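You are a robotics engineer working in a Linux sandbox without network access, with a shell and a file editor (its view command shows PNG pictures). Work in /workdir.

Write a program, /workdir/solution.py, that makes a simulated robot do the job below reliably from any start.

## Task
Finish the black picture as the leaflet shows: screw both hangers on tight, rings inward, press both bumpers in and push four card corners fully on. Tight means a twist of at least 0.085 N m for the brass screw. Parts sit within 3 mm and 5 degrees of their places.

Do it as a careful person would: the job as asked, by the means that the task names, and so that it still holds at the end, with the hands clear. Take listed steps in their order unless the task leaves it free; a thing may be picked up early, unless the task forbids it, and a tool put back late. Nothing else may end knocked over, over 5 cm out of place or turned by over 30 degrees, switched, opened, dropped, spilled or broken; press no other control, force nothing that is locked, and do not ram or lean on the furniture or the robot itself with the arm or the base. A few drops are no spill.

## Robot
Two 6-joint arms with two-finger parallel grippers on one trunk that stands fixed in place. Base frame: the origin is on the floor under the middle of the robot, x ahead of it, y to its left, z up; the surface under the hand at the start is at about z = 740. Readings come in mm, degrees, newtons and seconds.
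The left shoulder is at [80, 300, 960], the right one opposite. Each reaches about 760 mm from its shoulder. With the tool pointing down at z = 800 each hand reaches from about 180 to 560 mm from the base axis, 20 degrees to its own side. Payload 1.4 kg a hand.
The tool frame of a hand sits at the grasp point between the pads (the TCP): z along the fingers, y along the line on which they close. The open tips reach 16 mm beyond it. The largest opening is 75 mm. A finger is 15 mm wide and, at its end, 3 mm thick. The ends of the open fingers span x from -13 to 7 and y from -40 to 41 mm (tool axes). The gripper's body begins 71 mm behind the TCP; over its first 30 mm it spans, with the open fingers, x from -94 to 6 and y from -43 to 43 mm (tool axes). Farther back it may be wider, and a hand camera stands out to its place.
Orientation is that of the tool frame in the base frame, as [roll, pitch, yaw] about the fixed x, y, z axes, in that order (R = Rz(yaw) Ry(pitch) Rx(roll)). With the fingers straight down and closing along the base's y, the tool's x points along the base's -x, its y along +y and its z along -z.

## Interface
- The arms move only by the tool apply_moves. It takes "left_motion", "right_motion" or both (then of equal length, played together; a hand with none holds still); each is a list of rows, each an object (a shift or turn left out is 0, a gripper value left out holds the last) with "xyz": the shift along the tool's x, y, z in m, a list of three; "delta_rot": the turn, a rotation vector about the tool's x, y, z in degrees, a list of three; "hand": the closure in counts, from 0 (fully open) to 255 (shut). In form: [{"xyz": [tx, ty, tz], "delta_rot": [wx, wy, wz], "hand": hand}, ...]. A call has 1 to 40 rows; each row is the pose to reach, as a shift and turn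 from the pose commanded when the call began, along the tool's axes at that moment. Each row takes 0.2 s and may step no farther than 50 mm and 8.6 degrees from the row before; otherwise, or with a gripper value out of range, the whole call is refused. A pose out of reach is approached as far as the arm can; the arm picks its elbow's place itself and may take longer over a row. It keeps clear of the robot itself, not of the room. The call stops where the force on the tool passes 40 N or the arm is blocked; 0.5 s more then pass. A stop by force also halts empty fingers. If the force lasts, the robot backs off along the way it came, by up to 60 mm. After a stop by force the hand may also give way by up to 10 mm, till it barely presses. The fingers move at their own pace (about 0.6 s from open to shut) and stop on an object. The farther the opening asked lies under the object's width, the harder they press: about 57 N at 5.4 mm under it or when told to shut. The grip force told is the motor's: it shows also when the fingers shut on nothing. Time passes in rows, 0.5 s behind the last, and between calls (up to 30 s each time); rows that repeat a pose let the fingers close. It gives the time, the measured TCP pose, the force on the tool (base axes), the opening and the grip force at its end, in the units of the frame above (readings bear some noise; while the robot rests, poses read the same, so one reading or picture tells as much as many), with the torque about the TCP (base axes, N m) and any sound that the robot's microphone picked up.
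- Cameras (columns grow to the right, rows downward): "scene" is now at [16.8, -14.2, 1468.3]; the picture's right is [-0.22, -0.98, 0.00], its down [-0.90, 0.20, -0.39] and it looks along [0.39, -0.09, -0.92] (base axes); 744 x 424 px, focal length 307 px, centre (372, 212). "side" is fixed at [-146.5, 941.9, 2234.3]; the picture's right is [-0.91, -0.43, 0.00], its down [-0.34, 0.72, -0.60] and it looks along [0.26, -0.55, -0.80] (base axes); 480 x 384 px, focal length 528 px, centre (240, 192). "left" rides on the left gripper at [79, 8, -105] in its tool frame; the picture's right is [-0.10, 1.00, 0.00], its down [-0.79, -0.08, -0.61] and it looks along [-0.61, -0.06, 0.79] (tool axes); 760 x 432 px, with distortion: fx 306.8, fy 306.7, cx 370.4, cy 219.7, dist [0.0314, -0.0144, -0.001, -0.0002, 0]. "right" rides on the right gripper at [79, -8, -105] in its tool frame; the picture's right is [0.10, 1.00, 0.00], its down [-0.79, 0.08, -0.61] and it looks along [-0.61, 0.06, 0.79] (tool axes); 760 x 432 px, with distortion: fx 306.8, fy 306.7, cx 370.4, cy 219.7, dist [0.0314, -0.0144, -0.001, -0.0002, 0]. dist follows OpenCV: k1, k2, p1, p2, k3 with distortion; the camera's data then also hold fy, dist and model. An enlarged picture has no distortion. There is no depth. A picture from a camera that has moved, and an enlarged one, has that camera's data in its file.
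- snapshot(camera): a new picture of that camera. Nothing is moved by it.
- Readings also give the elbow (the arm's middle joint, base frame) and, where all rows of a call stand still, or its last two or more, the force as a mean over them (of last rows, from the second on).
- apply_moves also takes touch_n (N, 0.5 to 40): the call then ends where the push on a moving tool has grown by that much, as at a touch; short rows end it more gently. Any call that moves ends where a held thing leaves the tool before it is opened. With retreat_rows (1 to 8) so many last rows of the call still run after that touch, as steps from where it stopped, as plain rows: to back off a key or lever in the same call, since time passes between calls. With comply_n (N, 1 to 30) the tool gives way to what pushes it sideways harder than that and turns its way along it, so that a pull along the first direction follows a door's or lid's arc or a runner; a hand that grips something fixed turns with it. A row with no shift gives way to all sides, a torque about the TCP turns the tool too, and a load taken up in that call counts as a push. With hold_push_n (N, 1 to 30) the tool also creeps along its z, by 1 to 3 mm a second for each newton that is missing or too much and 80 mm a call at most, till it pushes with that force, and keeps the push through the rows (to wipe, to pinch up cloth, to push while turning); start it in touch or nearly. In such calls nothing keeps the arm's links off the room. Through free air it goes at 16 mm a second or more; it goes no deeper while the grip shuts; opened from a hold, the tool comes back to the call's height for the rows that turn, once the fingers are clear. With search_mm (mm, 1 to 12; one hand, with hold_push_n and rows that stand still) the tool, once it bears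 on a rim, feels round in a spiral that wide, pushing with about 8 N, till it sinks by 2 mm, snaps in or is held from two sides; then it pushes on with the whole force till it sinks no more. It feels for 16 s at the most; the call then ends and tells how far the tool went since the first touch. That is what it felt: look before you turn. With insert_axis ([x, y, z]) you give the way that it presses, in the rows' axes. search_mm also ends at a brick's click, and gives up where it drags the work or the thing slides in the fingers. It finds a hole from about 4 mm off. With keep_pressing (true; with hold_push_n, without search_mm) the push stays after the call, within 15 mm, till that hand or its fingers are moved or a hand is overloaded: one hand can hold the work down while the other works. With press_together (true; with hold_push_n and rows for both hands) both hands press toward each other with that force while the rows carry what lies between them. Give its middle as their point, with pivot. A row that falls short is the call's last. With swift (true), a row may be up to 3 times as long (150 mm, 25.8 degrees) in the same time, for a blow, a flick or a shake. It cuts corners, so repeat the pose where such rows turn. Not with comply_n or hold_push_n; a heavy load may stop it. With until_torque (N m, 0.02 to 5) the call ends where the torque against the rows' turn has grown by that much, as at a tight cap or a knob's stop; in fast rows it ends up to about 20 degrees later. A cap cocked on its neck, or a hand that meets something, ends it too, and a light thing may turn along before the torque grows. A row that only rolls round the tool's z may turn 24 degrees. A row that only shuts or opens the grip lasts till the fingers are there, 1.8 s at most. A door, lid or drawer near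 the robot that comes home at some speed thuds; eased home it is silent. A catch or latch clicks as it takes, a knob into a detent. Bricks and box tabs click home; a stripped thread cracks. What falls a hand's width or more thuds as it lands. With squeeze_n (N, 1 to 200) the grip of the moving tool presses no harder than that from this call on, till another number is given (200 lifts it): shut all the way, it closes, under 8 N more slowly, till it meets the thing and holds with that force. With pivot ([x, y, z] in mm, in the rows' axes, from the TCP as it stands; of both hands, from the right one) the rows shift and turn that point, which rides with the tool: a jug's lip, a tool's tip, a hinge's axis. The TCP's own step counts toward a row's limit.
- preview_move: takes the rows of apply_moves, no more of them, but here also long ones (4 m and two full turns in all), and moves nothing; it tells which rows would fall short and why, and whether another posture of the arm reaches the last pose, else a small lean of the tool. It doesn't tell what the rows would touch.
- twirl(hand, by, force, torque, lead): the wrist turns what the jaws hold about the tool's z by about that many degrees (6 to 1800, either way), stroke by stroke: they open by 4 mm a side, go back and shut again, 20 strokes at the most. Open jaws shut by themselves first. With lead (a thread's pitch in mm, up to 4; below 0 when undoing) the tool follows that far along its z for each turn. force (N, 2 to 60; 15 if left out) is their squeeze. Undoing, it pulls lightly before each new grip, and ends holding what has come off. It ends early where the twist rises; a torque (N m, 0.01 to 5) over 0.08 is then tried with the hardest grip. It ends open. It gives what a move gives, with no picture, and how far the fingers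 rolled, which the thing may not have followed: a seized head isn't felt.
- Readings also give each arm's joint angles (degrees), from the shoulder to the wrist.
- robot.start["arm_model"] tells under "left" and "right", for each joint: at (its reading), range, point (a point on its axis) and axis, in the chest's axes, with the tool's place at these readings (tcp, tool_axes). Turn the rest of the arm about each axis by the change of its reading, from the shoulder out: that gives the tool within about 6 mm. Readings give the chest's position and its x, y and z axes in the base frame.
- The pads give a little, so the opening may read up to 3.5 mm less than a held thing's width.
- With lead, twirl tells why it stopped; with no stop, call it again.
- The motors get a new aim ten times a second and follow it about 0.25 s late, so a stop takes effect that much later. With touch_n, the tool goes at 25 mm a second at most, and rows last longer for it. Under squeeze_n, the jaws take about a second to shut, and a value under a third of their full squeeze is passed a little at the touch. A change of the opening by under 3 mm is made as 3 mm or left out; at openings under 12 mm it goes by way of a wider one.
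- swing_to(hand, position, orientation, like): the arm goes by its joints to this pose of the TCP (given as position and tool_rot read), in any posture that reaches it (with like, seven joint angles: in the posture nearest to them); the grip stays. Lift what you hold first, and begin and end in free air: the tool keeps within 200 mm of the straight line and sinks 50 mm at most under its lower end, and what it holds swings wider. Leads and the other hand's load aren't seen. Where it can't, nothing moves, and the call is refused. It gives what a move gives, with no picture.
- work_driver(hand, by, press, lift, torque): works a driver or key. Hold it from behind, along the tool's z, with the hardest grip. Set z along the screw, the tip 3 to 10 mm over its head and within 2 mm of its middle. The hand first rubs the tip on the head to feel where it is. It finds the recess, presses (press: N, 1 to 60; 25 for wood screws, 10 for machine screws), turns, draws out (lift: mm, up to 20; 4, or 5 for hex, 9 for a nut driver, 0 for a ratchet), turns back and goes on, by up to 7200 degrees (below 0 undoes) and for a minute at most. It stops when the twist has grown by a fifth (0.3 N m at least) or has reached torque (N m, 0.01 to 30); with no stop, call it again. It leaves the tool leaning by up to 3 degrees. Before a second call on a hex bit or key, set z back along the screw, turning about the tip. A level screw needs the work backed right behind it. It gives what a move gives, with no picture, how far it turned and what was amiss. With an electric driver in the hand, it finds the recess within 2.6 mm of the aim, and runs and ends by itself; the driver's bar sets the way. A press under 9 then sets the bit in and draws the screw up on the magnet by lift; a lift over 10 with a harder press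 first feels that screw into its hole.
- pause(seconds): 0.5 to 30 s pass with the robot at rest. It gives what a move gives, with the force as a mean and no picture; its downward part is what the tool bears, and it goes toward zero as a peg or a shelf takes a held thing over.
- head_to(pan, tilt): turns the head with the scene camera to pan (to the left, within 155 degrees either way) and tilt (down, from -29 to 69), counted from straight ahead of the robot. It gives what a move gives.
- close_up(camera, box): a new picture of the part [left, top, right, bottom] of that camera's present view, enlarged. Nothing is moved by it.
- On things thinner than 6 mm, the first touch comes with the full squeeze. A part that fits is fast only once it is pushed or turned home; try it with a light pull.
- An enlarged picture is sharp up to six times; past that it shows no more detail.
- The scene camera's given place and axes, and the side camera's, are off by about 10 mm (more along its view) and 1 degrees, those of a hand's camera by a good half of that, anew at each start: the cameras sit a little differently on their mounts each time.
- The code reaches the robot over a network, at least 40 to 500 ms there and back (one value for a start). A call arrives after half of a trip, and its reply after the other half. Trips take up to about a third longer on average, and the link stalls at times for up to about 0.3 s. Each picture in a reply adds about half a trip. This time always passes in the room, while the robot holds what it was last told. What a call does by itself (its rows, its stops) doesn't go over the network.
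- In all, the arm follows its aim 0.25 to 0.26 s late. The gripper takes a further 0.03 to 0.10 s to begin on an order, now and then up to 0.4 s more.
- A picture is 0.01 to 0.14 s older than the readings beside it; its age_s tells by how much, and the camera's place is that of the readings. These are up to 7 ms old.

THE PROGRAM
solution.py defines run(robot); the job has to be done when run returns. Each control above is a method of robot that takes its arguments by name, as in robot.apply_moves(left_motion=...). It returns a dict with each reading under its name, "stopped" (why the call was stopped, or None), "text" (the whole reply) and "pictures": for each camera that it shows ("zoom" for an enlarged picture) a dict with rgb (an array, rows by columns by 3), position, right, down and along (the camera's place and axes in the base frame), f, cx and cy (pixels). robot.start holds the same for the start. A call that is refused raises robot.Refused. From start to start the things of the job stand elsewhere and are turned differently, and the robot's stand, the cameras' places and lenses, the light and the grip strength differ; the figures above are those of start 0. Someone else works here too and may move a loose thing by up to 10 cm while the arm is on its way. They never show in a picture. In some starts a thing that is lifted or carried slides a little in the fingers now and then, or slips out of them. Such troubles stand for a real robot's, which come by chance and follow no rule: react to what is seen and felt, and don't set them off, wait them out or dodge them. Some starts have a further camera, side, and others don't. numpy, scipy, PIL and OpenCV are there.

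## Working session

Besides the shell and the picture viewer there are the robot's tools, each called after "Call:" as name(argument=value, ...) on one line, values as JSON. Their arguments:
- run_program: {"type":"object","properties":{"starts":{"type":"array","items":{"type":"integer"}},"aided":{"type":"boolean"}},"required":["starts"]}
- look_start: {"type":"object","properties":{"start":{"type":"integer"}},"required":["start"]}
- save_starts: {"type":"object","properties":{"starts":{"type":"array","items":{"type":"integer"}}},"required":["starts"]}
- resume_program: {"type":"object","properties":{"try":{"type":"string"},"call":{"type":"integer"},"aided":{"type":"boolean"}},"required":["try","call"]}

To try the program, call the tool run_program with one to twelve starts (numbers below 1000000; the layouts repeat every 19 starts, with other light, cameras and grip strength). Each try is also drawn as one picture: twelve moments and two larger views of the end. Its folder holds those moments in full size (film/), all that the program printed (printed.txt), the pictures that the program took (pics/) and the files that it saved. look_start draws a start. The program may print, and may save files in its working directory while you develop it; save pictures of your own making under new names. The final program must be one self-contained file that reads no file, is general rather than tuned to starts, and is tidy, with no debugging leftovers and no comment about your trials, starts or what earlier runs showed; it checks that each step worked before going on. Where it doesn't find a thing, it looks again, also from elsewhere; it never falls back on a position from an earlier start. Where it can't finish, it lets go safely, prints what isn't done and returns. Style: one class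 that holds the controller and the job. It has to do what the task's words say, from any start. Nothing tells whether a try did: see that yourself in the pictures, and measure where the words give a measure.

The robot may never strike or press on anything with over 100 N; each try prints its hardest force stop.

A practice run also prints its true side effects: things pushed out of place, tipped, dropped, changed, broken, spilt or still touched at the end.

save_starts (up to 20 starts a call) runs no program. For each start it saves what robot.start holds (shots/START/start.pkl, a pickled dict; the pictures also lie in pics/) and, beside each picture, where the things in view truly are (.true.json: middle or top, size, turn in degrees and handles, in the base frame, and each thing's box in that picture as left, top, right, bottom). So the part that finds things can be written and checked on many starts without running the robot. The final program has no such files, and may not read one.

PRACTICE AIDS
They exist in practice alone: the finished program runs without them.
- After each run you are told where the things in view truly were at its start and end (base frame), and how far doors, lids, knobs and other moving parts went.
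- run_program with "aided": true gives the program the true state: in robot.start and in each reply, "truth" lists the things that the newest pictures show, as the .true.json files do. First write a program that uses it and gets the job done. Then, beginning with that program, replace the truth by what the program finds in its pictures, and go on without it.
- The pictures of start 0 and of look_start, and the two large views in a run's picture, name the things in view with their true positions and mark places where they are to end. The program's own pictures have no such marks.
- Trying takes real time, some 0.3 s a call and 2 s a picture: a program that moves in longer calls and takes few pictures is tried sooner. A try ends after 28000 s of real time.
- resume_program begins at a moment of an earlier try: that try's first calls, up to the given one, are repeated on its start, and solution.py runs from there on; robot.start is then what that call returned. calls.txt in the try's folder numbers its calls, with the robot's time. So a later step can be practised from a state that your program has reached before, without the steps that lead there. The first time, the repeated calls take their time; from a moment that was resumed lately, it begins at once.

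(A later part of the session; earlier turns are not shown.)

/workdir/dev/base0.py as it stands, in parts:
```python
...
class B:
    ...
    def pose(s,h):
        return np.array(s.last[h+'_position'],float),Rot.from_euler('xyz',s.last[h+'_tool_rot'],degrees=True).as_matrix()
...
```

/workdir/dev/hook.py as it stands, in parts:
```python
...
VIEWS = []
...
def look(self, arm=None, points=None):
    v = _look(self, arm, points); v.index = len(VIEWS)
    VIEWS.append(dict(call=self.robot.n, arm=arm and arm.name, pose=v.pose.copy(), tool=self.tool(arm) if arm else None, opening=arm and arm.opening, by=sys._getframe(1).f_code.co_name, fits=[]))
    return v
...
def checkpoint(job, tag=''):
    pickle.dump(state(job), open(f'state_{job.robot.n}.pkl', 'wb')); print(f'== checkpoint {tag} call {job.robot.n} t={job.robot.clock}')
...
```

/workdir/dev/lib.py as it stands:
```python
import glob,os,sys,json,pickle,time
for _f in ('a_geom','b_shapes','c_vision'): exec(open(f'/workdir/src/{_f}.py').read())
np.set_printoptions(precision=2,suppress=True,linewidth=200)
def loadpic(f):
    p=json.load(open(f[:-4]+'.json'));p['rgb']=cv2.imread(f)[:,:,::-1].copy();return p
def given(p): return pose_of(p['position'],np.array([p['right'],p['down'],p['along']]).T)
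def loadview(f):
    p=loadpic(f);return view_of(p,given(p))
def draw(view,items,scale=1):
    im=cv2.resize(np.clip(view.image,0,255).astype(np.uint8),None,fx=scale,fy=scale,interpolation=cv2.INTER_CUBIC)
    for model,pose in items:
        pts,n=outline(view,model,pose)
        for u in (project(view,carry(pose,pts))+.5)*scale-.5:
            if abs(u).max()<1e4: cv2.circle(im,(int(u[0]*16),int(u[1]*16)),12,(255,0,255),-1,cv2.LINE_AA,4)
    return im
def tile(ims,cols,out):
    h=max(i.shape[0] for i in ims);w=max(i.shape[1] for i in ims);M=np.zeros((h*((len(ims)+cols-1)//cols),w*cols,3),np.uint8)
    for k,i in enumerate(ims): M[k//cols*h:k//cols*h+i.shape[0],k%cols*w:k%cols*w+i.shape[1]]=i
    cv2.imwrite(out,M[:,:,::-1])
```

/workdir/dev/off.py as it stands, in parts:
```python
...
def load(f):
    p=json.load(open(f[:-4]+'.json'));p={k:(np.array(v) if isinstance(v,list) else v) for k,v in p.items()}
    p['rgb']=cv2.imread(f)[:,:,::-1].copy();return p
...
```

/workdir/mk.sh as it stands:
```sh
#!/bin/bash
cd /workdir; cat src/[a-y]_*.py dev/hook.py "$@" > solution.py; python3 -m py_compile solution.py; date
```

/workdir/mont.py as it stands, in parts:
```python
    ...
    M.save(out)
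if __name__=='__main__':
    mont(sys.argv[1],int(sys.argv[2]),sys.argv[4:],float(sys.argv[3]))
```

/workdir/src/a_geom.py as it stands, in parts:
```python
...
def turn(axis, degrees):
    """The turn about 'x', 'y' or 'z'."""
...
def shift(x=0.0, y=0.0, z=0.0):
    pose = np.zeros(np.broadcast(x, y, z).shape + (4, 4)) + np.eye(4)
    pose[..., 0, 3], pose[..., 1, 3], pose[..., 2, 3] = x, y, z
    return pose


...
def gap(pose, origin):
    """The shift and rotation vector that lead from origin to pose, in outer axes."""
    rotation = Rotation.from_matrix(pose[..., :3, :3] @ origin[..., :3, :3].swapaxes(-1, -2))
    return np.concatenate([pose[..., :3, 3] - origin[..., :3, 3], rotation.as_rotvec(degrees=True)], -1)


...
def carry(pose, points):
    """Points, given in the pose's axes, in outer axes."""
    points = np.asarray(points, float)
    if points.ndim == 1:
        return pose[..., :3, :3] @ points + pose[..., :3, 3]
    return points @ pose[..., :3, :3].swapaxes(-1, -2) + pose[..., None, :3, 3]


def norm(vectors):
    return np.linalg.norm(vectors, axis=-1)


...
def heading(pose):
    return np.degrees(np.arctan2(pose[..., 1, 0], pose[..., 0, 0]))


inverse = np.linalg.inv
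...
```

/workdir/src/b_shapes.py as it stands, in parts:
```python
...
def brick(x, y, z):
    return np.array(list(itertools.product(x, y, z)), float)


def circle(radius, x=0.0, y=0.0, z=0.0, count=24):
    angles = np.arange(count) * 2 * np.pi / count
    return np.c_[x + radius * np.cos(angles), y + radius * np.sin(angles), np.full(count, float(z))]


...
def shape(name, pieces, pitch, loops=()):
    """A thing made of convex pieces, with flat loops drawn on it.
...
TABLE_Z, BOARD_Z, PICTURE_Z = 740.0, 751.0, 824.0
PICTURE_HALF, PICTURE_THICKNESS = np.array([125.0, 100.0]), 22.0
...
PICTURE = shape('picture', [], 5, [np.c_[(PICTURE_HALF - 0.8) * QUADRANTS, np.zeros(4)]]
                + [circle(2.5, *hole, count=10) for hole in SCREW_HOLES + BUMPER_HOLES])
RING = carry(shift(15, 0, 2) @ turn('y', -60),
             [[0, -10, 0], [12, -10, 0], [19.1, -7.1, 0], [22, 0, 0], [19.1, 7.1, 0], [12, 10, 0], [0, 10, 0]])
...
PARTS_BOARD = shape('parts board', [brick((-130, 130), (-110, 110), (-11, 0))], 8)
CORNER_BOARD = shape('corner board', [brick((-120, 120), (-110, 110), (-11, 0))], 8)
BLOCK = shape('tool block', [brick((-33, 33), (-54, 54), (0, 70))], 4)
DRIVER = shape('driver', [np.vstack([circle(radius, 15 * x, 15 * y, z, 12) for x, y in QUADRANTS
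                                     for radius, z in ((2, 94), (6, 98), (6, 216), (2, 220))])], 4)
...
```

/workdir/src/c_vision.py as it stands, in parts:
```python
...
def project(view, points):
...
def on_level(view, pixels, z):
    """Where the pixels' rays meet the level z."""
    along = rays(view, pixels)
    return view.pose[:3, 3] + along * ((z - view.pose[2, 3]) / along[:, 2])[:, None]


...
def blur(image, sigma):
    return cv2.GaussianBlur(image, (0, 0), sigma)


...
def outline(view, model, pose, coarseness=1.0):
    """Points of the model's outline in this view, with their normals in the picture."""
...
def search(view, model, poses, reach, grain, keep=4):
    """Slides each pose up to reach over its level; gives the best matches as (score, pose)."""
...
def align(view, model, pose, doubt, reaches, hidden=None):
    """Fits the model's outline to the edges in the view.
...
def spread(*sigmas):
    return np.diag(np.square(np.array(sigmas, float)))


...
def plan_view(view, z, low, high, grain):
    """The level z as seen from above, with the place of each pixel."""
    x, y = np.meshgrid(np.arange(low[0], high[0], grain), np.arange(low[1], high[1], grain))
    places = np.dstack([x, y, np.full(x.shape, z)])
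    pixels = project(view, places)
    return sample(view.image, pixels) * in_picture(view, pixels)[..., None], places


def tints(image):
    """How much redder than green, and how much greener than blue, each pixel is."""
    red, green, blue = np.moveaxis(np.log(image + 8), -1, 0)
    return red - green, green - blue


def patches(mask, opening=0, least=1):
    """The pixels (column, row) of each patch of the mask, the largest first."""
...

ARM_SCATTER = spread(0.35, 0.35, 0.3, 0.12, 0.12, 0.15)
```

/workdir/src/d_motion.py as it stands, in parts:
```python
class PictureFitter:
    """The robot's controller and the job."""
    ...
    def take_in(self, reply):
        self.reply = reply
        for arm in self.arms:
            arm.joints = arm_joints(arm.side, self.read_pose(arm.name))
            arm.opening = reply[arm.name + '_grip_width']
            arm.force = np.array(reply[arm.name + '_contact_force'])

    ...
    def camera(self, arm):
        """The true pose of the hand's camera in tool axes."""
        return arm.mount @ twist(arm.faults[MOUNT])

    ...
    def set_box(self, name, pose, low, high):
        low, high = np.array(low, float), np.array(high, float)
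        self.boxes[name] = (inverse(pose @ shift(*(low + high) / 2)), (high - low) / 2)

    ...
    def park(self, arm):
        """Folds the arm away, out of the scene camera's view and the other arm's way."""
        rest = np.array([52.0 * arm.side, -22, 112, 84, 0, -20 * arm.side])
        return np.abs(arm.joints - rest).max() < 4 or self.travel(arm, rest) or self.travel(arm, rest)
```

View /tmp/m.png

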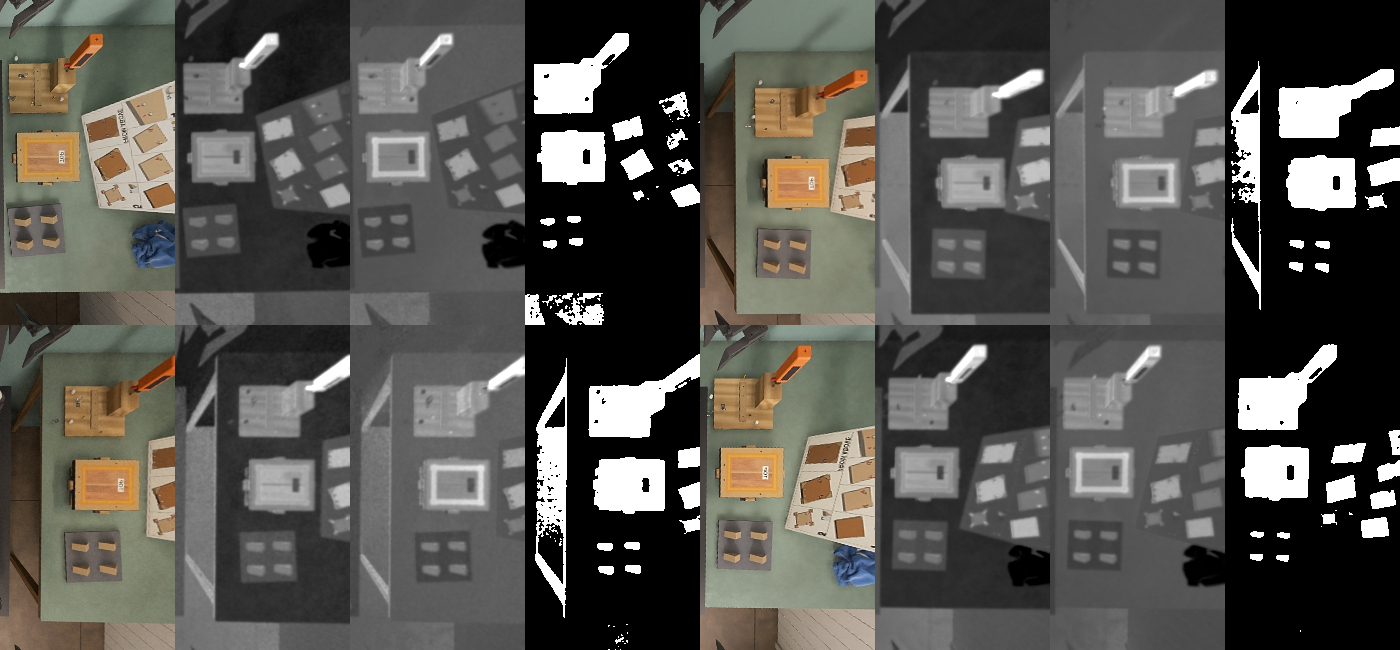

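```bash
cd /workdir && python3 - <<'EOF'
s=open('src/c_vision.py').read()
s=s.replace('''ARM_SCATTER =''','''def match_pattern(plan, places, pattern, yaws):
    """The score and pose at which a pattern of shaded rectangles fits a plan view best."""
    grain = places[0, 1, 0] - places[0, 0, 0]
    half = int((np.abs(pattern).max() + 25) / grain)
    y, x = np.mgrid[-half:half + 1, -half:half + 1] * grain
    matches = []
    for yaw in yaws:
        local = (x + 1j * y) * np.exp(-1j * np.radians(yaw))
        template = np.zeros(x.shape, np.float32)
        for near, far, width, shade in pattern:
            template[(local.real > near) & (local.real < far) & (np.abs(local.imag) < width)] = shade
        _, score, _, (column, row) = cv2.minMaxLoc(cv2.matchTemplate(plan, blur(template, 0.8), cv2.TM_CCOEFF_NORMED))
        matches.append((score, shift(*places[row + half, column + half]) @ turn('z', yaw)))
    return max(matches, key=lambda match: match[0])


ARM_SCATTER =''')
open('src/c_vision.py','w').write(s)
s=open('src/b_shapes.py').read()
s=s.replace('''RING = carry''','''# How yellow its back is: the rim, the tape, the panel and the label, as (near, far, half width, shade).
PICTURE_PATTERN = ((-125, 125, 100, 1.0), (-105, 105, 79, 2.0), (-81, 81, 56, 0.9), (50, 72, 25, 0.0))
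RING = carry''')
open('src/b_shapes.py','w').write(s)
EOF
cat > dev/t8.py <<'EOF'
exec(open('/workdir/dev/lib.py').read())
ims=[]
for f in sorted(glob.glob('runs/007_start*/pics/00[45]_scene.png'))+[f'shots/{i}/pics/000_scene.png' for i in range(19)]:
    v=loadview(f);t=time.time()
    plan,places=plan_view(v,824,(50,-700),(950,600),4)
    r,g=tints(blur(plan,.8))
    s,P=match_pattern(g,places,PICTURE_PATTERN,range(0,360,4))
    fit=align(v,PICTURE,P,spread(10,10,20,2,2,4),(5,3,2))
    print(f[:16],round(s,2),P[:3,3],heading(P).round(),gap(fit.pose,np.eye(4)),round(fit.score,2),round(time.time()-t,2))
    if 'runs' in f:
        L=shift(*fit.pose[:2,3],824)@turn('z',heading(fit.pose)); v.pose=L@inverse(fit.pose)@v.pose
        r,g=tints(blur(v.image,.6));m=(r>0)&(v.image[...,2]>120)
        m=cv2.morphologyEx(m.astype(np.uint8),cv2.MORPH_CLOSE,np.ones((3,3)))
        c=project(v,L[:3,3]+(300,0,0))
        p=min(patches(m,0,3000),key=lambda p:norm(p.mean(0)-c))
        q=cv2.approxPolyDP(cv2.convexHull(p.astype(np.int32)),5,True)[:,0].astype(float)
        if len(q)==4:
            q=q[np.argsort(q[:,1])];q=np.vstack([q[:2][np.argsort(q[:2,0])],q[2:][np.argsort(q[2:,0])]])
            def F(x): return (project(v,carry(L@shift(x[0],x[1],-84)@turn('z',x[2])@turn('y',x[3]),[[0,x[4],x[5]],[0,-x[4],x[5]],[0,x[4],0],[0,-x[4],0]]))-q).ravel()
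            o=least_squares(F,[200,0,0,40,200,300]);print('   leaflet',o.x,o.fun)
EOF
python3 dev/t8.py
```

```text
runs/007_start0/ 0.97 [342. -72. 824.] 0.0 [342.6  -73.77 820.74   0.07  -0.21  -0.68] 0.91 0.11
   leaflet [234.9   16.35 -11.07  31.37 213.14 299.46] [-0.11  0.11 -0.16 -0.13  0.14 -0.25  0.18  0.27]
runs/007_start3/ 0.96 [542.  32. 824.] 0.0 [550.13  31.56 812.89   0.28  -0.37  -0.19] 0.91 0.1
   leaflet [245.37 -73.51   8.82  31.23 211.77 300.68] [-0.08 -0.14  0.01  0.16  0.08  0.08 -0.01 -0.1 ]
runs/007_start5/ 0.95 [578. -64. 824.] 0.0 [571.   -61.44 829.85   0.46  -1.22   0.77] 0.91 0.1
   leaflet [247.34  12.01  -1.26  31.54 212.64 279.5 ] [ 1.55  3.33  0.89 -3.62 -1.74 -1.64 -1.09  1.9 ]
runs/007_start6/ 0.97 [ 354. -112.  824.] 0.0 [ 355.75 -111.48  822.85   -0.37   -0.47    0.53] 0.93 0.1
   leaflet [244.84  30.88  14.08  30.37 211.53 300.46] [-0.15 -0.2   0.06  0.26  0.17  0.13 -0.05 -0.18]
shots/0/pics/000 0.97 [342. -76. 824.] 0.0 [342.56 -73.98 821.31   0.01  -0.29  -0.66] 0.92 0.1
shots/1/pics/000 0.94 [506. -64. 824.] 0.0 [512.48 -65.11 817.56  -0.09  -0.96   0.14] 0.89 0.1
shots/2/pics/000 0.94 [530. -56. 824.] 0.0 [542.96 -55.89 809.11   0.33   0.43  -0.16] 0.9 0.1
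shots/3/pics/000 0.96 [542.  32. 824.] 0.0 [550.51  31.91 812.58   0.39  -0.28  -0.07] 0.9 0.1
shots/4/pics/000 0.95 [ 498. -112.  824.] 0.0 [ 493.72 -112.83  826.71    0.69   -0.24   -0.99] 0.88 0.1
shots/5/pics/000 0.95 [578. -64. 824.] 0.0 [569.11 -63.14 832.12   0.16  -1.13   0.83] 0.92 0.1
shots/6/pics/000 0.97 [ 354. -112.  824.] 0.0 [ 355.76 -110.62  822.84   -0.38   -0.42    0.58] 0.89 0.1
shots/7/pics/000 0.95 [510. -20. 824.] 0.0 [499.13 -17.35 834.41  -0.65  -1.03  -0.03] 0.91 0.1
shots/8/pics/000 0.96 [ 462. -176.  824.] 0.0 [ 460.98 -175.53  823.82   -0.14   -0.23    0.17] 0.91 0.1
shots/9/pics/000 0.96 [502. -88. 824.] 0.0 [508.38 -87.16 815.28  -0.45   0.22  -0.86] 0.9 0.1
shots/10/pics/00 0.96 [410. -40. 824.] 0.0 [407.04 -39.43 828.96  -0.56  -0.01  -0.72] 0.93 0.11
shots/11/pics/00 0.96 [390. -60. 824.] 0.0 [401.27 -61.12 808.6    0.26   0.31   0.3 ] 0.91 0.09
shots/12/pics/00 0.97 [414. -72. 824.] 0.0 [413.37 -70.47 823.61  -0.    -1.32   0.57] 0.93 0.1
shots/13/pics/00 0.97 [ 414. -152.  824.] 0.0 [ 409.   -151.24  828.79    0.82   -0.49   -0.2 ] 0.91 0.1
shots/14/pics/00 0.72 [446.  -8. 824.] 0.0 [442.45  -8.7  828.7    0.13  -0.34   1.61] 0.73 0.1
shots/15/pics/00 0.95 [ 474. -128.  824.] 0.0 [ 489.37 -130.34  805.21    0.21    0.66   -0.3 ] 0.91 0.1
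shots/16/pics/00 0.96 [394. -20. 824.] 0.0 [404.54 -19.13 804.38  -0.16   0.39  -0.2 ] 0.92 0.1
shots/17/pics/00 0.86 [426.  40. 824.] 0.0 [429.81  40.67 816.73   0.5   -0.61   0.74] 0.76 0.1
shots/18/pics/00 0.96 [350. -68. 824.] 0.0 [358.3  -69.28 807.82  -0.15   0.2   -0.47] 0.91 0.11
```

```bash
cd /workdir && python3 - <<'EOF'
s=open('src/b_shapes.py').read()
s=s.replace('''BLOCK = shape''','''LEAFLET_LEAN = turn('y', 31)
LEAFLET = shape('leaflet', [carry(LEAFLET_LEAN, brick((0, 1), (-212, 212), (0, 300)))], 12)
BLOCK = shape''')
open('src/b_shapes.py','w').write(s)
EOF
cat > src/f_survey.py <<'EOF'
    # ------------------------------------------------------------ the table

    def survey(self):
        """Finds the picture and the large things round it with the scene camera."""
        self.set_box('unknown', np.eye(4), (100, -1500, 0), (1500, 1500, TABLE_Z + 245))
        for arm in self.arms:
            self.park(arm)
        del self.boxes['unknown']
        for pan, tilt in ((-6, 60), (-6, 52), (15, 55), (-25, 55)):
            self.take_in(self.robot.head_to(pan=pan, tilt=tilt))
            self.scene_pose = None
            view = self.look()
            if self.find_picture(view) and self.find_furniture(view):
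                return True
        return False

    def find_picture(self, view):
        """Finds the picture by its tape. It lies level at a known height, which corrects the camera's pose."""
        plan, places = plan_view(view, PICTURE_Z, (50, -700), (1000, 700), 4)
        score, pose = match_pattern(tints(blur(plan, 0.8))[1], places, PICTURE_PATTERN, range(0, 360, 4))
        if score < 0.7:
            return False
        pose = align(view, PICTURE, pose, spread(10, 10, 20, 2, 2, 4), (5, 3, 2)).pose
        near = self.look(None, carry(pose, 1.15 * PICTURE.points))
        fit = align(near, PICTURE, pose, spread(5, 5, 10, 1, 1, 1), (6, 3, 2, 2))
        self.picture = shift(*fit.pose[:2, 3], PICTURE_Z) @ turn('z', heading(fit.pose))
        self.scene_pose = view.pose = self.picture @ inverse(fit.pose) @ view.pose
        self.set_box('table', shift(z=TABLE_Z), (0, -1500, -60), (1500, 1500, 0))
        self.set_box('picture', self.picture, (*-PICTURE_HALF, -PICTURE_THICKNESS), (*PICTURE_HALF, 0))
        self.set_box('cradle along', self.picture, (-139, -22, -84), (139, 22, -10))
        self.set_box('cradle across', self.picture, (-22, -114, -84), (22, 114, -10))
        return fit.score > 0.6

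    @staticmethod
    def match(view, model, poses, reach, grain):
        """The best fit of a large upright thing near the poses."""
        fits = [align(view, model, pose, spread(8, 8, 2, 0.3, 0.3, 4), (4, 3, 2))
                for _, pose in search(view, model, poses, reach, grain, 3)]
        return max(fits, key=lambda fit: fit.score)

    def find_furniture(self, view):
        """Finds the two boards, the driver in its block and the leaflet."""
        plan, places = plan_view(view, BOARD_Z, self.picture[:2, 3] - (330, 620), self.picture[:2, 3] + (330, 620), 4)
        red, yellow = tints(blur(plan, 0.8))
        across = carry(inverse(self.picture), places)[..., 1]
        wood = (red > 0.09) & (red < 0.55) & (yellow > 0.4) & (np.abs(across) > 150)
        grey = (yellow < np.median(yellow) - 0.1) & (red > np.median(red)) & (np.abs(across) > 150)
        grey &= np.abs(carry(inverse(self.picture), places)[..., 0]) < 170
        self.boards = []
        for model, mask in ((PARTS_BOARD, wood), (CORNER_BOARD, grey)):
            length, width, _ = model.points.max(0)
            _, pose = match_pattern(mask.astype(np.float32), places, [(-length, length, width, 1)],
                                    heading(self.picture) + np.arange(-30, 31, 3))
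            fit = self.match(view, model, pose @ turn('z', np.arange(-6.0, 7, 2)), 40, 2.5)
            if fit.score < 0.35:
                return False
            self.boards.append(fit.pose)
            self.set_box(model.name, fit.pose, model.points.min(0), model.points.max(0))
        self.set_box('rack', self.boards[0], (-21, -94, 0), (9, 79, 7))
        self.set_box('fence', self.picture, (-600, -900, -200), (800, -590, 800))
        fit = self.match(view, LEAFLET, self.picture @ shift(240, 0, TABLE_Z - PICTURE_Z)
                         @ turn('z', np.arange(-24.0, 25, 2)), 130, 4.0)
        self.set_box('leaflet', fit.pose @ LEAFLET_LEAN, (-4, -220, 0), (60, 220, 308))
        self.leaflet = fit
        return self.find_driver(view)

    def find_driver(self, view):
        red, yellow = tints(blur(view.image, 0.8))
        for patch in patches((red > 0.55) & (yellow > 0.7), 3, 100):
            middle = on_level(view, patch.mean(0), BOARD_Z + 175)[0]
            if norm(middle[:2] - self.boards[0][:2, 3]) < 220:
                break
        else:
            return False
        pose = shift(*middle[:2], self.boards[0][2, 3] + 6) @ turn('z', heading(self.boards[0]))
        near = self.look(None, carry(pose, brick((-50, 50), (-70, 70), (0, 225))))
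        self.driver = self.match(near, DRIVER, pose @ turn('z', np.arange(-40.0, 41, 5)), 40, 1.2)
        pose = shift(*self.driver.pose[:2, 3], self.boards[0][2, 3]) @ turn('z', heading(self.boards[0]))
        self.block = self.match(near, BLOCK, pose @ turn('z', np.arange(-15.0, 16, 3)), 25, 1.2)
        self.set_box('block', self.block.pose, BLOCK.points.min(0), BLOCK.points.max(0))
        self.set_box('driver', self.driver.pose, (-26, -24, 60), (26, 24, 222))
        return self.driver.score > 0.3

EOF
cat >> dev/hook.py <<'EOF'
def draw(view, items, name=None, scale=1, crop=False):
    im=cv2.resize(np.clip(view.image,0,255).astype(np.uint8),None,fx=scale,fy=scale,interpolation=cv2.INTER_CUBIC)
    for model,pose in items:
        pts,n=outline(view,model,pose)
        for u in (project(view,carry(pose,pts))+.5)*scale-.5:
            if abs(u).max()<1e4: cv2.circle(im,(int(u[0]*16),int(u[1]*16)),12,(255,0,255),-1,cv2.LINE_AA,4)
    if name: cv2.imwrite(name,im[:,:,::-1])
    return im
_align = align
def align(view, model, *a, **k):
    f = _align(view, model, *a, **k)
    if hasattr(view, 'index'): VIEWS[view.index]['fits'].append((model.name, inverse(view.pose) @ f.pose, f.score))
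    return f
EOF
cat > dev/e6.py <<'EOF'
def experiment(robot):
    job=PictureFitter(robot)
    print(job.survey())
    I=inverse(job.picture)
    print('pic',gap(job.picture,np.eye(4)))
    for b in job.boards: print('board',gap(I@b,np.eye(4)))
    for f in (job.leaflet,job.driver,job.block): print(gap(I@f.pose,np.eye(4)),round(f.score,2))
    job.look()
    pickle.dump(robot.things,open('truth.pkl','wb'))
    checkpoint(job)
    B=job.boards[0]
    for x in (-120,0,120):
      for y in (-85,85): job.look(None,carry(B,brick((x-60,x+60),(y-90,y+90),(0,))))
    job.look(None,carry(job.boards[1],CORNER_BOARD.points))
EOF
./mk.sh dev/e6.py
cat > show.py <<'EOF'
# show.py rundir cols scale idx... : views with their best fits drawn
exec(open('/workdir/dev/lib.py').read())
MODELS={m.name:m for m in globals().copy().values() if isinstance(m,Record) and hasattr(m,'pieces')}
def render(d,i,scale,raw=False):
    V=pickle.load(open(d+'/views.pkl','rb'))[i]
    f=sorted(glob.glob(f"{d}/pics/{V['call']:03d}_*.png"))[0]
    v=loadview(f);v.pose=np.eye(4);best={}
    for n,p,s in V['fits']:
        if n not in best or s>=best[n][1]: best[n]=(p,s)
    im=draw(v,[] if raw else [(MODELS[n],p) for n,(p,s) in best.items() if n in MODELS],scale)
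    cv2.putText(im,f"{d.split('/')[-1]} v{i} #{V['call']} {V['by']} "+' '.join(f'{n}:{s:.2f}' for n,(p,s) in best.items()),(2,11),0,.4,(255,255,0),1,cv2.LINE_AA)
    return im
if __name__=='__main__':
    raw='raw' in sys.argv;A=[a for a in sys.argv if a!='raw']
    ims=[]
    for d in sorted(glob.glob('runs/'+A[1]),key=lambda s:(len(s),s)):
        for a in A[4:]:
            for i in (range(*map(int,a.split(':'))) if ':' in a else [int(a)]):
                try: ims.append(render(d,i,float(A[3]),raw))
                except (IndexError,FileNotFoundError): pass
    tile(ims,int(A[2]),'/tmp/m.png')
EOF
```

```text
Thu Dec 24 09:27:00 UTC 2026
```

Call:
run_program(starts=[0,1,2,3,4,5,6,7,8,9], aided=true)

```text
start 0: the program ran to its end; ended at 6 s after 4 calls; force stops 0; side effects: none; picture: runs/008_start0/film.png
truly, at the start (base frame, mm): corner protector middle [275.0, 308.0, 754.0], turned 175.0 degrees; corner protector middle [267.0, 208.0, 754.0], turned 175.0 degrees; corner protector middle [382.0, 199.0, 754.0], turned 175.0 degrees; corner protector middle [391.0, 298.0, 754.0], turned 175.0 degrees; strap hanger middle [227.0, -336.0, 762.0], turned 23.0 degrees; strap hanger middle [274.0, -434.0, 762.0], turned 14.0 degrees; brass screw middle [311.0, -306.0, 759.0], turned 37.0 degrees; wall bumper middle [441.0, -325.0, 759.0], turned -62.0 degrees; brass screw middle [408.0, -333.0, 759.0], turned 83.0 degrees; wall bumper middle [249.0, -518.0, 748.0], turned -101.0 degrees; electric cross screwdriver middle [430.0, -410.0, 910.0], turned -90.0 degrees; way bar (green end pushed in: it drives in; red: o middle [425.0, -410.0, 859.0], slid to 5.0 (shut -5.0, open 5.0); black picture frame middle [350.0, -66.0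, 813.0], turned -90.0 degrees; corner board middle [329.0, 253.0, 745.0], turned -95.0 degrees; electric cross screwdriver shaft middle [430.0, -411.0, 806.0], turned to -0.0 degrees (shut 0.0, open 360.0); picture cradle middle [350.0, -66.0, 777.0], turned -90.0 degrees
truly, at the end (base frame, mm): corner protector middle [275.0, 308.0, 754.0], turned 175.0 degrees; corner protector middle [267.0, 208.0, 754.0], turned 175.0 degrees; corner protector middle [382.0, 199.0, 754.0], turned 175.0 degrees; corner protector middle [391.0, 298.0, 754.0], turned 175.0 degrees; strap hanger middle [227.0, -336.0, 762.0], turned 23.0 degrees; strap hanger middle [274.0, -434.0, 762.0], turned 14.0 degrees; brass screw middle [311.0, -306.0, 759.0], turned 37.0 degrees; wall bumper middle [441.0, -325.0, 759.0], turned -62.0 degrees; brass screw middle [408.0, -333.0, 759.0], turned 83.0 degrees; wall bumper middle [249.0, -518.0, 748.0], turned -101.0 degrees; electric cross screwdriver middle [430.0, -410.0, 910.0], turned -90.0 degrees; way bar (green end pushed in: it drives in; red: o middle [425.0, -410.0, 859.0], slid to 5.0 (shut -5.0, open 5.0); hanger board middle [345.0, -381.0, 748.0], turned -90.0 degrees; corner board middle [329.0, 253.0, 745.0], turned -95.0 degrees; tool block middle [430.0, -411.0, 786.0], turned -90.0 degrees
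truly, parts that move: way bar (green end pushed in: it drives in; red: o slides from -5 (shut) to 5 (open) mm: 5 at the start, 5 to 5 on the way, 5 at the end; electric cross screwdriver shaft turns from 0 (shut) to 360 (open) degrees: -0 at the start, -0 to -0 on the way, -0 at the end
EXC

start 1: the program ran to its end; ended at 6 s after 4 calls; force stops 0; side effects: none; picture: runs/008_start1/film.png
truly, at the start (base frame, mm): corner protector middle [418.0, 298.0, 754.0], turned 178.0 degrees; corner protector middle [415.0, 198.0, 754.0], turned 178.0 degrees; corner protector middle [531.0, 194.0, 754.0], turned 178.0 degrees; corner protector middle [534.0, 294.0, 754.0], turned 178.0 degrees; strap hanger middle [349.0, -331.0, 751.0], turned -7.0 degrees; strap hanger middle [432.0, -417.0, 762.0], turned -158.0 degrees; brass screw middle [555.0, -303.0, 759.0], turned 163.0 degrees; wall bumper middle [483.0, -404.0, 759.0], turned 84.0 degrees; brass screw middle [394.0, -350.0, 759.0], turned -105.0 degrees; corner board middle [475.0, 246.0, 745.0], turned -92.0 degrees; electric cross screwdriver middle [572.0, -413.0, 910.0], turned -96.0 degrees; way bar (green end pushed in: it drives in; red: o middle [567.0, -413.0, 859.0], slid to 5.0 (shut -5.0, open 5.0); hanger board middle [491.0, -375.0, 748.0], turned -96.0 degrees; electric cross screwdriver shaft middle [572.0, -414.0, 806.0], turned to -0.0 degrees (shut 0.0, open 360.0); tool block middle [572.0, -414.0, 786.0], turned -96.0 degrees
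truly, at the end (base frame, mm): corner protector middle [418.0, 298.0, 754.0], turned 178.0 degrees; corner protector middle [415.0, 198.0, 754.0], turned 178.0 degrees; corner protector middle [531.0, 194.0, 754.0], turned 178.0 degrees; corner protector middle [534.0, 294.0, 754.0], turned 178.0 degrees; strap hanger middle [349.0, -331.0, 751.0], turned -7.0 degrees; strap hanger middle [432.0, -417.0, 762.0], turned -158.0 degrees; brass screw middle [555.0, -303.0, 759.0], turned 163.0 degrees; wall bumper middle [483.0, -404.0, 759.0], turned 84.0 degrees; brass screw middle [394.0, -350.0, 759.0], turned -105.0 degrees; wall bumper middle [590.0, -248.0, 748.0], turned -48.0 degrees; electric cross screwdriver middle [572.0, -413.0, 910.0], turned -96.0 degrees; hanger board middle [491.0, -375.0, 748.0], turned -96.0 degrees
truly, parts that move: way bar (green end pushed in: it drives in; red: o slides from -5 (shut) to 5 (open) mm: 5 at the start, 5 to 5 on the way, 5 at the end; electric cross screwdriver shaft turns from 0 (shut) to 360 (open) degrees: -0 at the start, -0 to -0 on the way, -0 at the end
EXC

start 2: the program ran to its end; ended at 7 s after 4 calls; force stops 0; side effects: none; picture: runs/008_start2/film.png
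truly, at the start (base frame, mm): corner protector middle [499.0, 293.0, 754.0], turned -179.0 degrees; corner protector middle [500.0, 193.0, 754.0], turned -179.0 degrees; corner protector middle [616.0, 194.0, 754.0], turned -179.0 degrees; corner protector middle [615.0, 294.0, 754.0], turned -179.0 degrees; strap hanger middle [380.0, -379.0, 751.0], turned 19.0 degrees; strap hanger middle [447.0, -436.0, 762.0], turned -5.0 degrees; brass screw middle [570.0, -290.0, 759.0], turned -49.0 degrees; wall bumper middle [555.0, -379.0, 759.0], turned 170.0 degrees; brass screw middle [436.0, -372.0, 759.0], turned -175.0 degrees; wall bumper middle [465.0, -298.0, 759.0], turned 70.0 degrees; electric cross screwdriver middle [615.0, -417.0, 910.0], turned -91.0 degrees; black picture frame middle [550.0, -66.0, 813.0], turned -90.0 degrees; corner board middle [557.0, 243.0, 745.0], turned -89.0 degrees; hanger board middle [531.0, -387.0, 748.0], turned -91.0 degrees; way bar (green end pushed in: it drives in; red: o middle [610.0, -417.0, 859.0], slid to 5.0 (shut -5.0, open 5.0); picture cradle middle [550.0, -66.0, 777.0], turned -90.0 degrees
truly, at the end (base frame, mm): corner protector middle [499.0, 293.0, 754.0], turned -179.0 degrees; corner protector middle [500.0, 193.0, 754.0], turned -179.0 degrees; corner protector middle [616.0, 194.0, 754.0], turned -179.0 degrees; corner protector middle [615.0, 294.0, 754.0], turned -179.0 degrees; strap hanger middle [380.0, -379.0, 751.0], turned 19.0 degrees; strap hanger middle [447.0, -436.0, 762.0], turned -5.0 degrees; brass screw middle [570.0, -290.0, 759.0], turned -49.0 degrees; wall bumper middle [555.0, -379.0, 759.0], turned 170.0 degrees; wall bumper middle [465.0, -298.0, 759.0], turned 70.0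 degrees
truly, parts that move: way bar (green end pushed in: it drives in; red: o slides from -5 (shut) to 5 (open) mm: 5 at the start, 5 to 5 on the way, 5 at the end
EXC

start 3: the program ran to its end; ended at 5 s after 4 calls; force stops 0; side effects: none; picture: runs/008_start3/film.png
truly, at the start (base frame, mm): corner protector middle [481.0, 405.0, 754.0], turned -178.0 degrees; corner protector middle [485.0, 305.0, 754.0], turned -178.0 degrees; corner protector middle [601.0, 309.0, 754.0], turned -178.0 degrees; corner protector middle [597.0, 409.0, 754.0], turned -178.0 degrees; strap hanger middle [392.0, -227.0, 751.0], turned 1.0 degrees; strap hanger middle [486.0, -323.0, 762.0], turned 127.0 degrees; brass screw middle [455.0, -203.0, 759.0], turned 160.0 degrees; wall bumper middle [406.0, -262.0, 748.0], turned 10.0 degrees; brass screw middle [413.0, -301.0, 748.0], turned 65.0 degrees; wall bumper middle [441.0, -419.0, 748.0], turned -169.0 degrees; corner board middle [541.0, 357.0, 745.0], turned -88.0 degrees; electric cross screwdriver middle [630.0, -310.0, 910.0], turned -90.0 degrees; hanger board middle [545.0, -281.0, 748.0], turned -90.0 degrees
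truly, at the end (base frame, mm): corner protector middle [481.0, 405.0, 754.0], turned -178.0 degrees; corner protector middle [485.0, 305.0, 754.0], turned -178.0 degrees; corner protector middle [601.0, 309.0, 754.0], turned -178.0 degrees; corner protector middle [597.0, 409.0, 754.0], turned -178.0 degrees; strap hanger middle [392.0, -227.0, 751.0], turned 1.0 degrees; strap hanger middle [486.0, -323.0, 762.0], turned 127.0 degrees; brass screw middle [455.0, -203.0, 759.0], turned 160.0 degrees; wall bumper middle [406.0, -262.0, 748.0], turned 10.0 degrees; brass screw middle [413.0, -301.0, 748.0], turned 65.0 degrees; wall bumper middle [441.0, -419.0, 748.0], turned -169.0 degrees
EXC

start 4: the program ran to its end; ended at 7 s after 4 calls; force stops 0; side effects: none; picture: runs/008_start4/film.png
truly, at the start (base frame, mm): corner protector middle [422.0, 248.0, 754.0], turned -179.0 degrees; corner protector middle [423.0, 148.0, 754.0], turned -179.0 degrees; corner protector middle [539.0, 150.0, 754.0], turned -179.0 degrees; corner protector middle [538.0, 250.0, 754.0], turned -179.0 degrees; strap hanger middle [439.0, -393.0, 762.0], turned -105.0 degrees; strap hanger middle [380.0, -404.0, 762.0], turned 88.0 degrees; brass screw middle [550.0, -339.0, 759.0], turned 167.0 degrees; wall bumper middle [355.0, -473.0, 748.0], turned 150.0 degrees; brass screw middle [524.0, -490.0, 759.0], turned 22.0 degrees; wall bumper middle [410.0, -551.0, 748.0], turned 135.0 degrees; black picture frame middle [500.0, -116.0, 813.0], turned -90.0 degrees; picture cradle middle [500.0, -116.0, 777.0], turned -90.0 degrees; corner board middle [480.0, 199.0, 745.0], turned -89.0 degrees; electric cross screwdriver middle [580.0, -460.0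, 910.0], turned -90.0 degrees; hanger board middle [495.0, -431.0, 748.0], turned -90.0 degrees; tool block middle [580.0, -461.0, 786.0], turned -90.0 degrees
truly, at the end (base frame, mm): corner protector middle [422.0, 248.0, 754.0], turned -179.0 degrees; corner protector middle [423.0, 148.0, 754.0], turned -179.0 degrees; corner protector middle [539.0, 150.0, 754.0], turned -179.0 degrees; corner protector middle [538.0, 250.0, 754.0], turned -179.0 degrees; strap hanger middle [439.0, -393.0, 762.0], turned -105.0 degrees; strap hanger middle [380.0, -404.0, 762.0], turned 88.0 degrees; brass screw middle [550.0, -339.0, 759.0], turned 167.0 degrees; wall bumper middle [355.0, -473.0, 748.0], turned 150.0 degrees; brass screw middle [524.0, -490.0, 759.0], turned 22.0 degrees; wall bumper middle [410.0, -551.0, 748.0], turned 135.0 degrees; hanger board middle [495.0, -431.0, 748.0], turned -90.0 degrees
EXC

start 5: the program ran to its end; ended at 6 s after 4 calls; force stops 0; side effects: none; picture: runs/008_start5/film.png
truly, at the start (base frame, mm): corner protector middle [498.0, 294.0, 754.0], turned 177.0 degrees; corner protector middle [493.0, 195.0, 754.0], turned 177.0 degrees; corner protector middle [609.0, 189.0, 754.0], turned 177.0 degrees; corner protector middle [614.0, 289.0, 754.0], turned 177.0 degrees; strap hanger middle [385.0, -353.0, 751.0], turned 156.0 degrees; strap hanger middle [480.0, -432.0, 762.0], turned -90.0 degrees; brass screw middle [572.0, -299.0, 759.0], turned -37.0 degrees; wall bumper middle [445.0, -346.0, 759.0], turned -121.0 degrees; brass screw middle [498.0, -364.0, 759.0], turned -97.0 degrees; wall bumper middle [453.0, -477.0, 759.0], turned -49.0 degrees; electric cross screwdriver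 middle [639.0, -426.0, 910.0], turned -90.0 degrees; corner board middle [554.0, 242.0, 745.0], turned -93.0 degrees; hanger board middle [555.0, -397.0, 748.0], turned -90.0 degrees; way bar (green end pushed in: it drives in; red: o middle [635.0, -427.0, 859.0], slid to 5.0 (shut -5.0, open 5.0)
truly, at the end (base frame, mm): corner protector middle [498.0, 294.0, 754.0], turned 177.0 degrees; corner protector middle [493.0, 195.0, 754.0], turned 177.0 degrees; corner protector middle [609.0, 189.0, 754.0], turned 177.0 degrees; corner protector middle [614.0, 289.0, 754.0], turned 177.0 degrees; strap hanger middle [385.0, -353.0, 751.0], turned 156.0 degrees; strap hanger middle [480.0, -432.0, 762.0], turned -90.0 degrees; brass screw middle [572.0, -299.0, 759.0], turned -37.0 degrees; wall bumper middle [445.0, -346.0, 759.0], turned -121.0 degrees; wall bumper middle [453.0, -477.0, 759.0], turned -49.0 degrees
truly, parts that move: way bar (green end pushed in: it drives in; red: o slides from -5 (shut) to 5 (open) mm: 5 at the start, 5 to 5 on the way, 5 at the end
EXC

start 6: the program ran to its end; ended at 7 s after 4 calls; force stops 0; side effects: none; picture: runs/008_start6/film.png
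truly, at the start (base frame, mm): corner protector middle [301.0, 246.0, 754.0], turned -179.0 degrees; corner protector middle [303.0, 146.0, 754.0], turned -179.0 degrees; corner protector middle [419.0, 149.0, 754.0], turned -179.0 degrees; corner protector middle [416.0, 249.0, 754.0], turned -179.0 degrees; strap hanger middle [254.0, -409.0, 762.0], turned 90.0 degrees; strap hanger middle [193.0, -391.0, 751.0], turned -180.0 degrees; brass screw middle [347.0, -548.0, 748.0], turned 61.0 degrees; brass screw middle [368.0, -375.0, 759.0], turned 164.0 degrees; wall bumper middle [397.0, -343.0, 759.0], turned -171.0 degrees; electric cross screwdriver middle [430.0, -460.0, 910.0], turned -90.0 degrees; way bar (green end pushed in: it drives in; red: o middle [425.0, -460.0, 859.0], slid to 5.0 (shut -5.0, open 5.0); electric cross screwdriver shaft middle [430.0, -461.0, 806.0], turned to -0.0 degrees (shut 0.0, open 360.0); tool block middle [430.0, -461.0, 786.0], turned -90.0 degrees; hanger board middle [345.0, -431.0, 748.0], turned -90.0 degrees; corner board middle [360.0, 197.0, 745.0], turned -89.0 degrees; black picture frame middle [350.0, -116.0, 813.0], turned -90.0 degrees
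truly, at the end (base frame, mm): corner protector middle [301.0, 246.0, 754.0], turned -179.0 degrees; corner protector middle [303.0, 146.0, 754.0], turned -179.0 degrees; corner protector middle [419.0, 149.0, 754.0], turned -179.0 degrees; corner protector middle [416.0, 249.0, 754.0], turned -179.0 degrees; strap hanger middle [254.0, -409.0, 762.0], turned 90.0 degrees; strap hanger middle [193.0, -391.0, 751.0], turned -180.0 degrees; brass screw middle [347.0, -548.0, 748.0], turned 61.0 degrees; wall bumper middle [202.0, -462.0, 748.0], turned -49.0 degrees; brass screw middle [368.0, -375.0, 759.0], turned 164.0 degrees; wall bumper middle [397.0, -343.0, 759.0], turned -171.0 degrees; electric cross screwdriver middle [430.0, -460.0, 910.0], turned -90.0 degrees; way bar (green end pushed in: it drives in; red: o middle [425.0, -460.0, 859.0], slid to 5.0 (shut -5.0, open 5.0); hanger board middle [345.0, -431.0, 748.0], turned -90.0 degrees; electric cross screwdriver shaft middle [430.0, -461.0, 806.0], turned to -0.0 degrees (shut 0.0, open 360.0); tool block middle [430.0, -461.0, 786.0], turned -90.0 degrees; black picture frame middle [350.0, -116.0, 813.0], turned -90.0 degrees
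truly, parts that move: way bar (green end pushed in: it drives in; red: o slides from -5 (shut) to 5 (open) mm: 5 at the start, 5 to 5 on the way, 5 at the end; electric cross screwdriver shaft turns from 0 (shut) to 360 (open) degrees: -0 at the start, -0 to -0 on the way, -0 at the end
EXC

start 7: the program ran to its end; ended at 6 s after 4 calls; force stops 0; side effects: none; picture: runs/008_start7/film.png
truly, at the start (base frame, mm): corner protector middle [444.0, 352.0, 754.0], turned 171.0 degrees; corner protector middle [428.0, 254.0, 754.0], turned 171.0 degrees; corner protector middle [543.0, 236.0, 754.0], turned 171.0 degrees; corner protector middle [558.0, 334.0, 754.0], turned 171.0 degrees; strap hanger middle [518.0, -380.0, 762.0], turned -85.0 degrees; strap hanger middle [371.0, -273.0, 762.0], turned 164.0 degrees; brass screw middle [586.0, -251.0, 759.0], turned -40.0 degrees; wall bumper middle [369.0, -366.0, 759.0], turned 49.0 degrees; brass screw middle [451.0, -370.0, 759.0], turned -9.0 degrees; corner board middle [493.0, 294.0, 745.0], turned -99.0 degrees; electric cross screwdriver middle [580.0, -360.0, 910.0], turned -90.0 degrees; way bar (green end pushed in: it drives in; red: o middle [575.0, -360.0, 859.0], slid to 5.0 (shut -5.0, open 5.0); hanger board middle [495.0, -331.0, 748.0], turned -90.0 degrees; electric cross screwdriver shaft middle [580.0, -360.0, 806.0], turned to -0.0 degrees (shut 0.0, open 360.0); tool block middle [580.0, -361.0, 786.0], turned -90.0 degrees
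truly, at the end (base frame, mm): corner protector middle [444.0, 352.0, 754.0], turned 171.0 degrees; corner protector middle [428.0, 254.0, 754.0], turned 171.0 degrees; corner protector middle [543.0, 236.0, 754.0], turned 171.0 degrees; corner protector middle [558.0, 334.0, 754.0], turned 171.0 degrees; strap hanger middle [518.0, -380.0, 762.0], turned -85.0 degrees; strap hanger middle [371.0, -273.0, 762.0], turned 164.0 degrees; brass screw middle [586.0, -251.0, 759.0], turned -40.0 degrees; wall bumper middle [369.0, -366.0, 759.0], turned 49.0 degrees; brass screw middle [451.0, -370.0, 759.0], turned -9.0 degrees; wall bumper middle [517.0, -266.0, 759.0], turned -170.0 degrees
truly, parts that move: way bar (green end pushed in: it drives in; red: o slides from -5 (shut) to 5 (open) mm: 5 at the start, 5 to 5 on the way, 5 at the end; electric cross screwdriver shaft turns from 0 (shut) to 360 (open) degrees: -0 at the start, -0 to -0 on the way, -0 at the end
EXC

start 8: the program ran to its end; ended at 7 s after 4 calls; force stops 0; side effects: none; picture: runs/008_start8/film.png
truly, at the start (base frame, mm): corner protector middle [373.0, 185.0, 754.0], turned -175.0 degrees; corner protector middle [381.0, 86.0, 754.0], turned -175.0 degrees; corner protector middle [497.0, 95.0, 754.0], turned -175.0 degrees; corner protector middle [489.0, 195.0, 754.0], turned -175.0 degrees; strap hanger middle [407.0, -506.0, 762.0], turned -89.0 degrees; strap hanger middle [323.0, -533.0, 762.0], turned 88.0 degrees; brass screw middle [541.0, -400.0, 759.0], turned 52.0 degrees; wall bumper middle [469.0, -516.0, 759.0], turned -103.0 degrees; brass screw middle [302.0, -425.0, 748.0], turned 78.0 degrees; wall bumper middle [569.0, -406.0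, 759.0], turned -101.0 degrees; electric cross screwdriver middle [530.0, -510.0, 910.0], turned -90.0 degrees; hanger board middle [445.0, -481.0, 748.0], turned -90.0 degrees; black picture frame middle [450.0, -166.0, 813.0], turned -90.0 degrees; corner board middle [435.0, 140.0, 745.0], turned -85.0 degrees; tool block middle [530.0, -511.0, 786.0], turned -90.0 degrees; picture cradle middle [450.0, -166.0, 777.0], turned -90.0 degrees
truly, at the end (base frame, mm): corner protector middle [373.0, 185.0, 754.0], turned -175.0 degrees; corner protector middle [381.0, 86.0, 754.0], turned -175.0 degrees; corner protector middle [497.0, 95.0, 754.0], turned -175.0 degrees; corner protector middle [489.0, 195.0, 754.0], turned -175.0 degrees; strap hanger middle [407.0, -506.0, 762.0], turned -89.0 degrees; strap hanger middle [323.0, -533.0, 762.0], turned 88.0 degrees; brass screw middle [541.0, -400.0, 759.0], turned 52.0 degrees; wall bumper middle [469.0, -516.0, 759.0], turned -103.0 degrees; brass screw middle [302.0, -425.0, 748.0], turned 78.0 degrees; wall bumper middle [569.0, -406.0, 759.0], turned -101.0 degrees; electric cross screwdriver middle [530.0, -510.0, 910.0], turned -90.0 degrees; hanger board middle [445.0, -481.0, 748.0], turned -90.0 degrees; way bar (green end pushed in: it drives in; red: o middle [525.0, -510.0, 859.0], slid to 5.0 (shut -5.0, open 5.0)
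truly, parts that move: way bar (green end pushed in: it drives in; red: o slides from -5 (shut) to 5 (open) mm: 5 at the start, 5 to 5 on the way, 5 at the end
EXC

start 9: the program ran to its end; ended at 6 s after 4 calls; force stops 0; side effects: none; picture: runs/008_start9/film.png
truly, at the start (base frame, mm): corner protector middle [458.0, 307.0, 754.0], turned 173.0 degrees; corner protector middle [446.0, 208.0, 754.0], turned 173.0 degrees; corner protector middle [561.0, 194.0, 754.0], turned 173.0 degrees; corner protector middle [573.0, 293.0, 754.0], turned 173.0 degrees; strap hanger middle [444.0, -359.0, 762.0], turned -37.0 degrees; strap hanger middle [427.0, -434.0, 762.0], turned -56.0 degrees; brass screw middle [596.0, -284.0, 759.0], turned 158.0 degrees; wall bumper middle [603.0, -333.0, 759.0], turned 106.0 degrees; wall bumper middle [387.0, -304.0, 759.0], turned -77.0 degrees; corner board middle [510.0, 251.0, 745.0], turned -97.0 degrees; electric cross screwdriver middle [573.0, -418.0, 910.0], turned -91.0 degrees; way bar (green end pushed in: it drives in; red: o middle [568.0, -418.0, 859.0], slid to 5.0 (shut -5.0, open 5.0); hanger board middle [489.0, -388.0, 748.0], turned -91.0 degrees; electric cross screwdriver shaft middle [573.0, -419.0, 806.0], turned to -0.0 degrees (shut 0.0, open 360.0); tool block middle [573.0, -419.0, 786.0], turned -91.0 degrees
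truly, at the end (base frame, mm): corner protector middle [458.0, 307.0, 754.0], turned 173.0 degrees; corner protector middle [446.0, 208.0, 754.0], turned 173.0 degrees; corner protector middle [561.0, 194.0, 754.0], turned 173.0 degrees; corner protector middle [573.0, 293.0, 754.0], turned 173.0 degrees; strap hanger middle [444.0, -359.0, 762.0], turned -37.0 degrees; strap hanger middle [427.0, -434.0, 762.0], turned -56.0 degrees; brass screw middle [596.0, -284.0, 759.0], turned 158.0 degrees; wall bumper middle [603.0, -333.0, 759.0], turned 106.0 degrees; brass screw middle [389.0, -341.0, 759.0], turned 162.0 degrees; wall bumper middle [387.0, -304.0, 759.0], turned -77.0 degrees; hanger board middle [489.0, -388.0, 748.0], turned -91.0 degrees; electric cross screwdriver middle [573.0, -418.0, 910.0], turned -91.0 degrees
truly, parts that move: way bar (green end pushed in: it drives in; red: o slides from -5 (shut) to 5 (open) mm: 5 at the start, 5 to 5 on the way, 5 at the end; electric cross screwdriver shaft turns from 0 (shut) to 360 (open) degrees: -0 at the start, -0 to -0 on the way, -0 at the end
EXC
```

```bash
cd /workdir && tail -12 runs/008_start0/out.txt; ls runs/008_start0 runs/008_start0/pics; cat runs/008_start0/calls.txt | cut -c1-200
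```

```text
  File "solution.py", line 842, in find_picture
    near = self.look(None, carry(pose, 1.15 * PICTURE.points))
  File "solution.py", line 922, in look
    v = _look(self, arm, points); v.index = len(VIEWS)
  File "solution.py", line 728, in look
    pixels, size = project(whole, points), np.array(whole.image.shape[1::-1])
                   ~~~~~~~^^^^^^^^^^^^^^^
  File "solution.py", line 256, in project
    local = (points - view.pose[:3, 3]) @ view.pose[:3, :3]
                      ~~~~~~~~~^^^^^^^
TypeError: 'NoneType' object is not subscriptable
wall 8.130491733551025 cpu 0.679459128 views 1
runs/008_start0:
calls.txt
film
film.png
out.txt
pics
printed.txt
solution.py
views.pkl

runs/008_start0/pics:
000_left.json
000_left.png
000_right.json
000_right.png
000_scene.json
000_scene.png
000_side.json
000_side.png
005_scene.json
005_scene.png
1 2.5 s apply_moves
2 4.7 s apply_moves
3 6.0 s head_to
4 6.3 s snapshot
```

```bash
cd /workdir && python3 - <<'EOF'
s=open('src/f_survey.py').read()
s=s.replace('''            view = self.look()
            if self.find_picture''','''            view = self.look()
            self.scene_pose = view.pose
            if self.find_picture''')
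open('src/f_survey.py','w').write(s)
s=open('show.py').read()
s=s.replace('''f=sorted(glob.glob(f"{d}/pics/{V['call']:03d}_*.png"))[0]''','''n=len(pickle.load(open(d+'/views.pkl','rb')));f=sorted(glob.glob(f"{d}/pics/*.png"),key=lambda f:int(f.split('/')[-1].split('_')[0]))[-n:][i]''')
open('show.py','w').write(s)
EOF
./mk.sh dev/e6.py
```

```text
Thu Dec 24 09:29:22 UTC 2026
```

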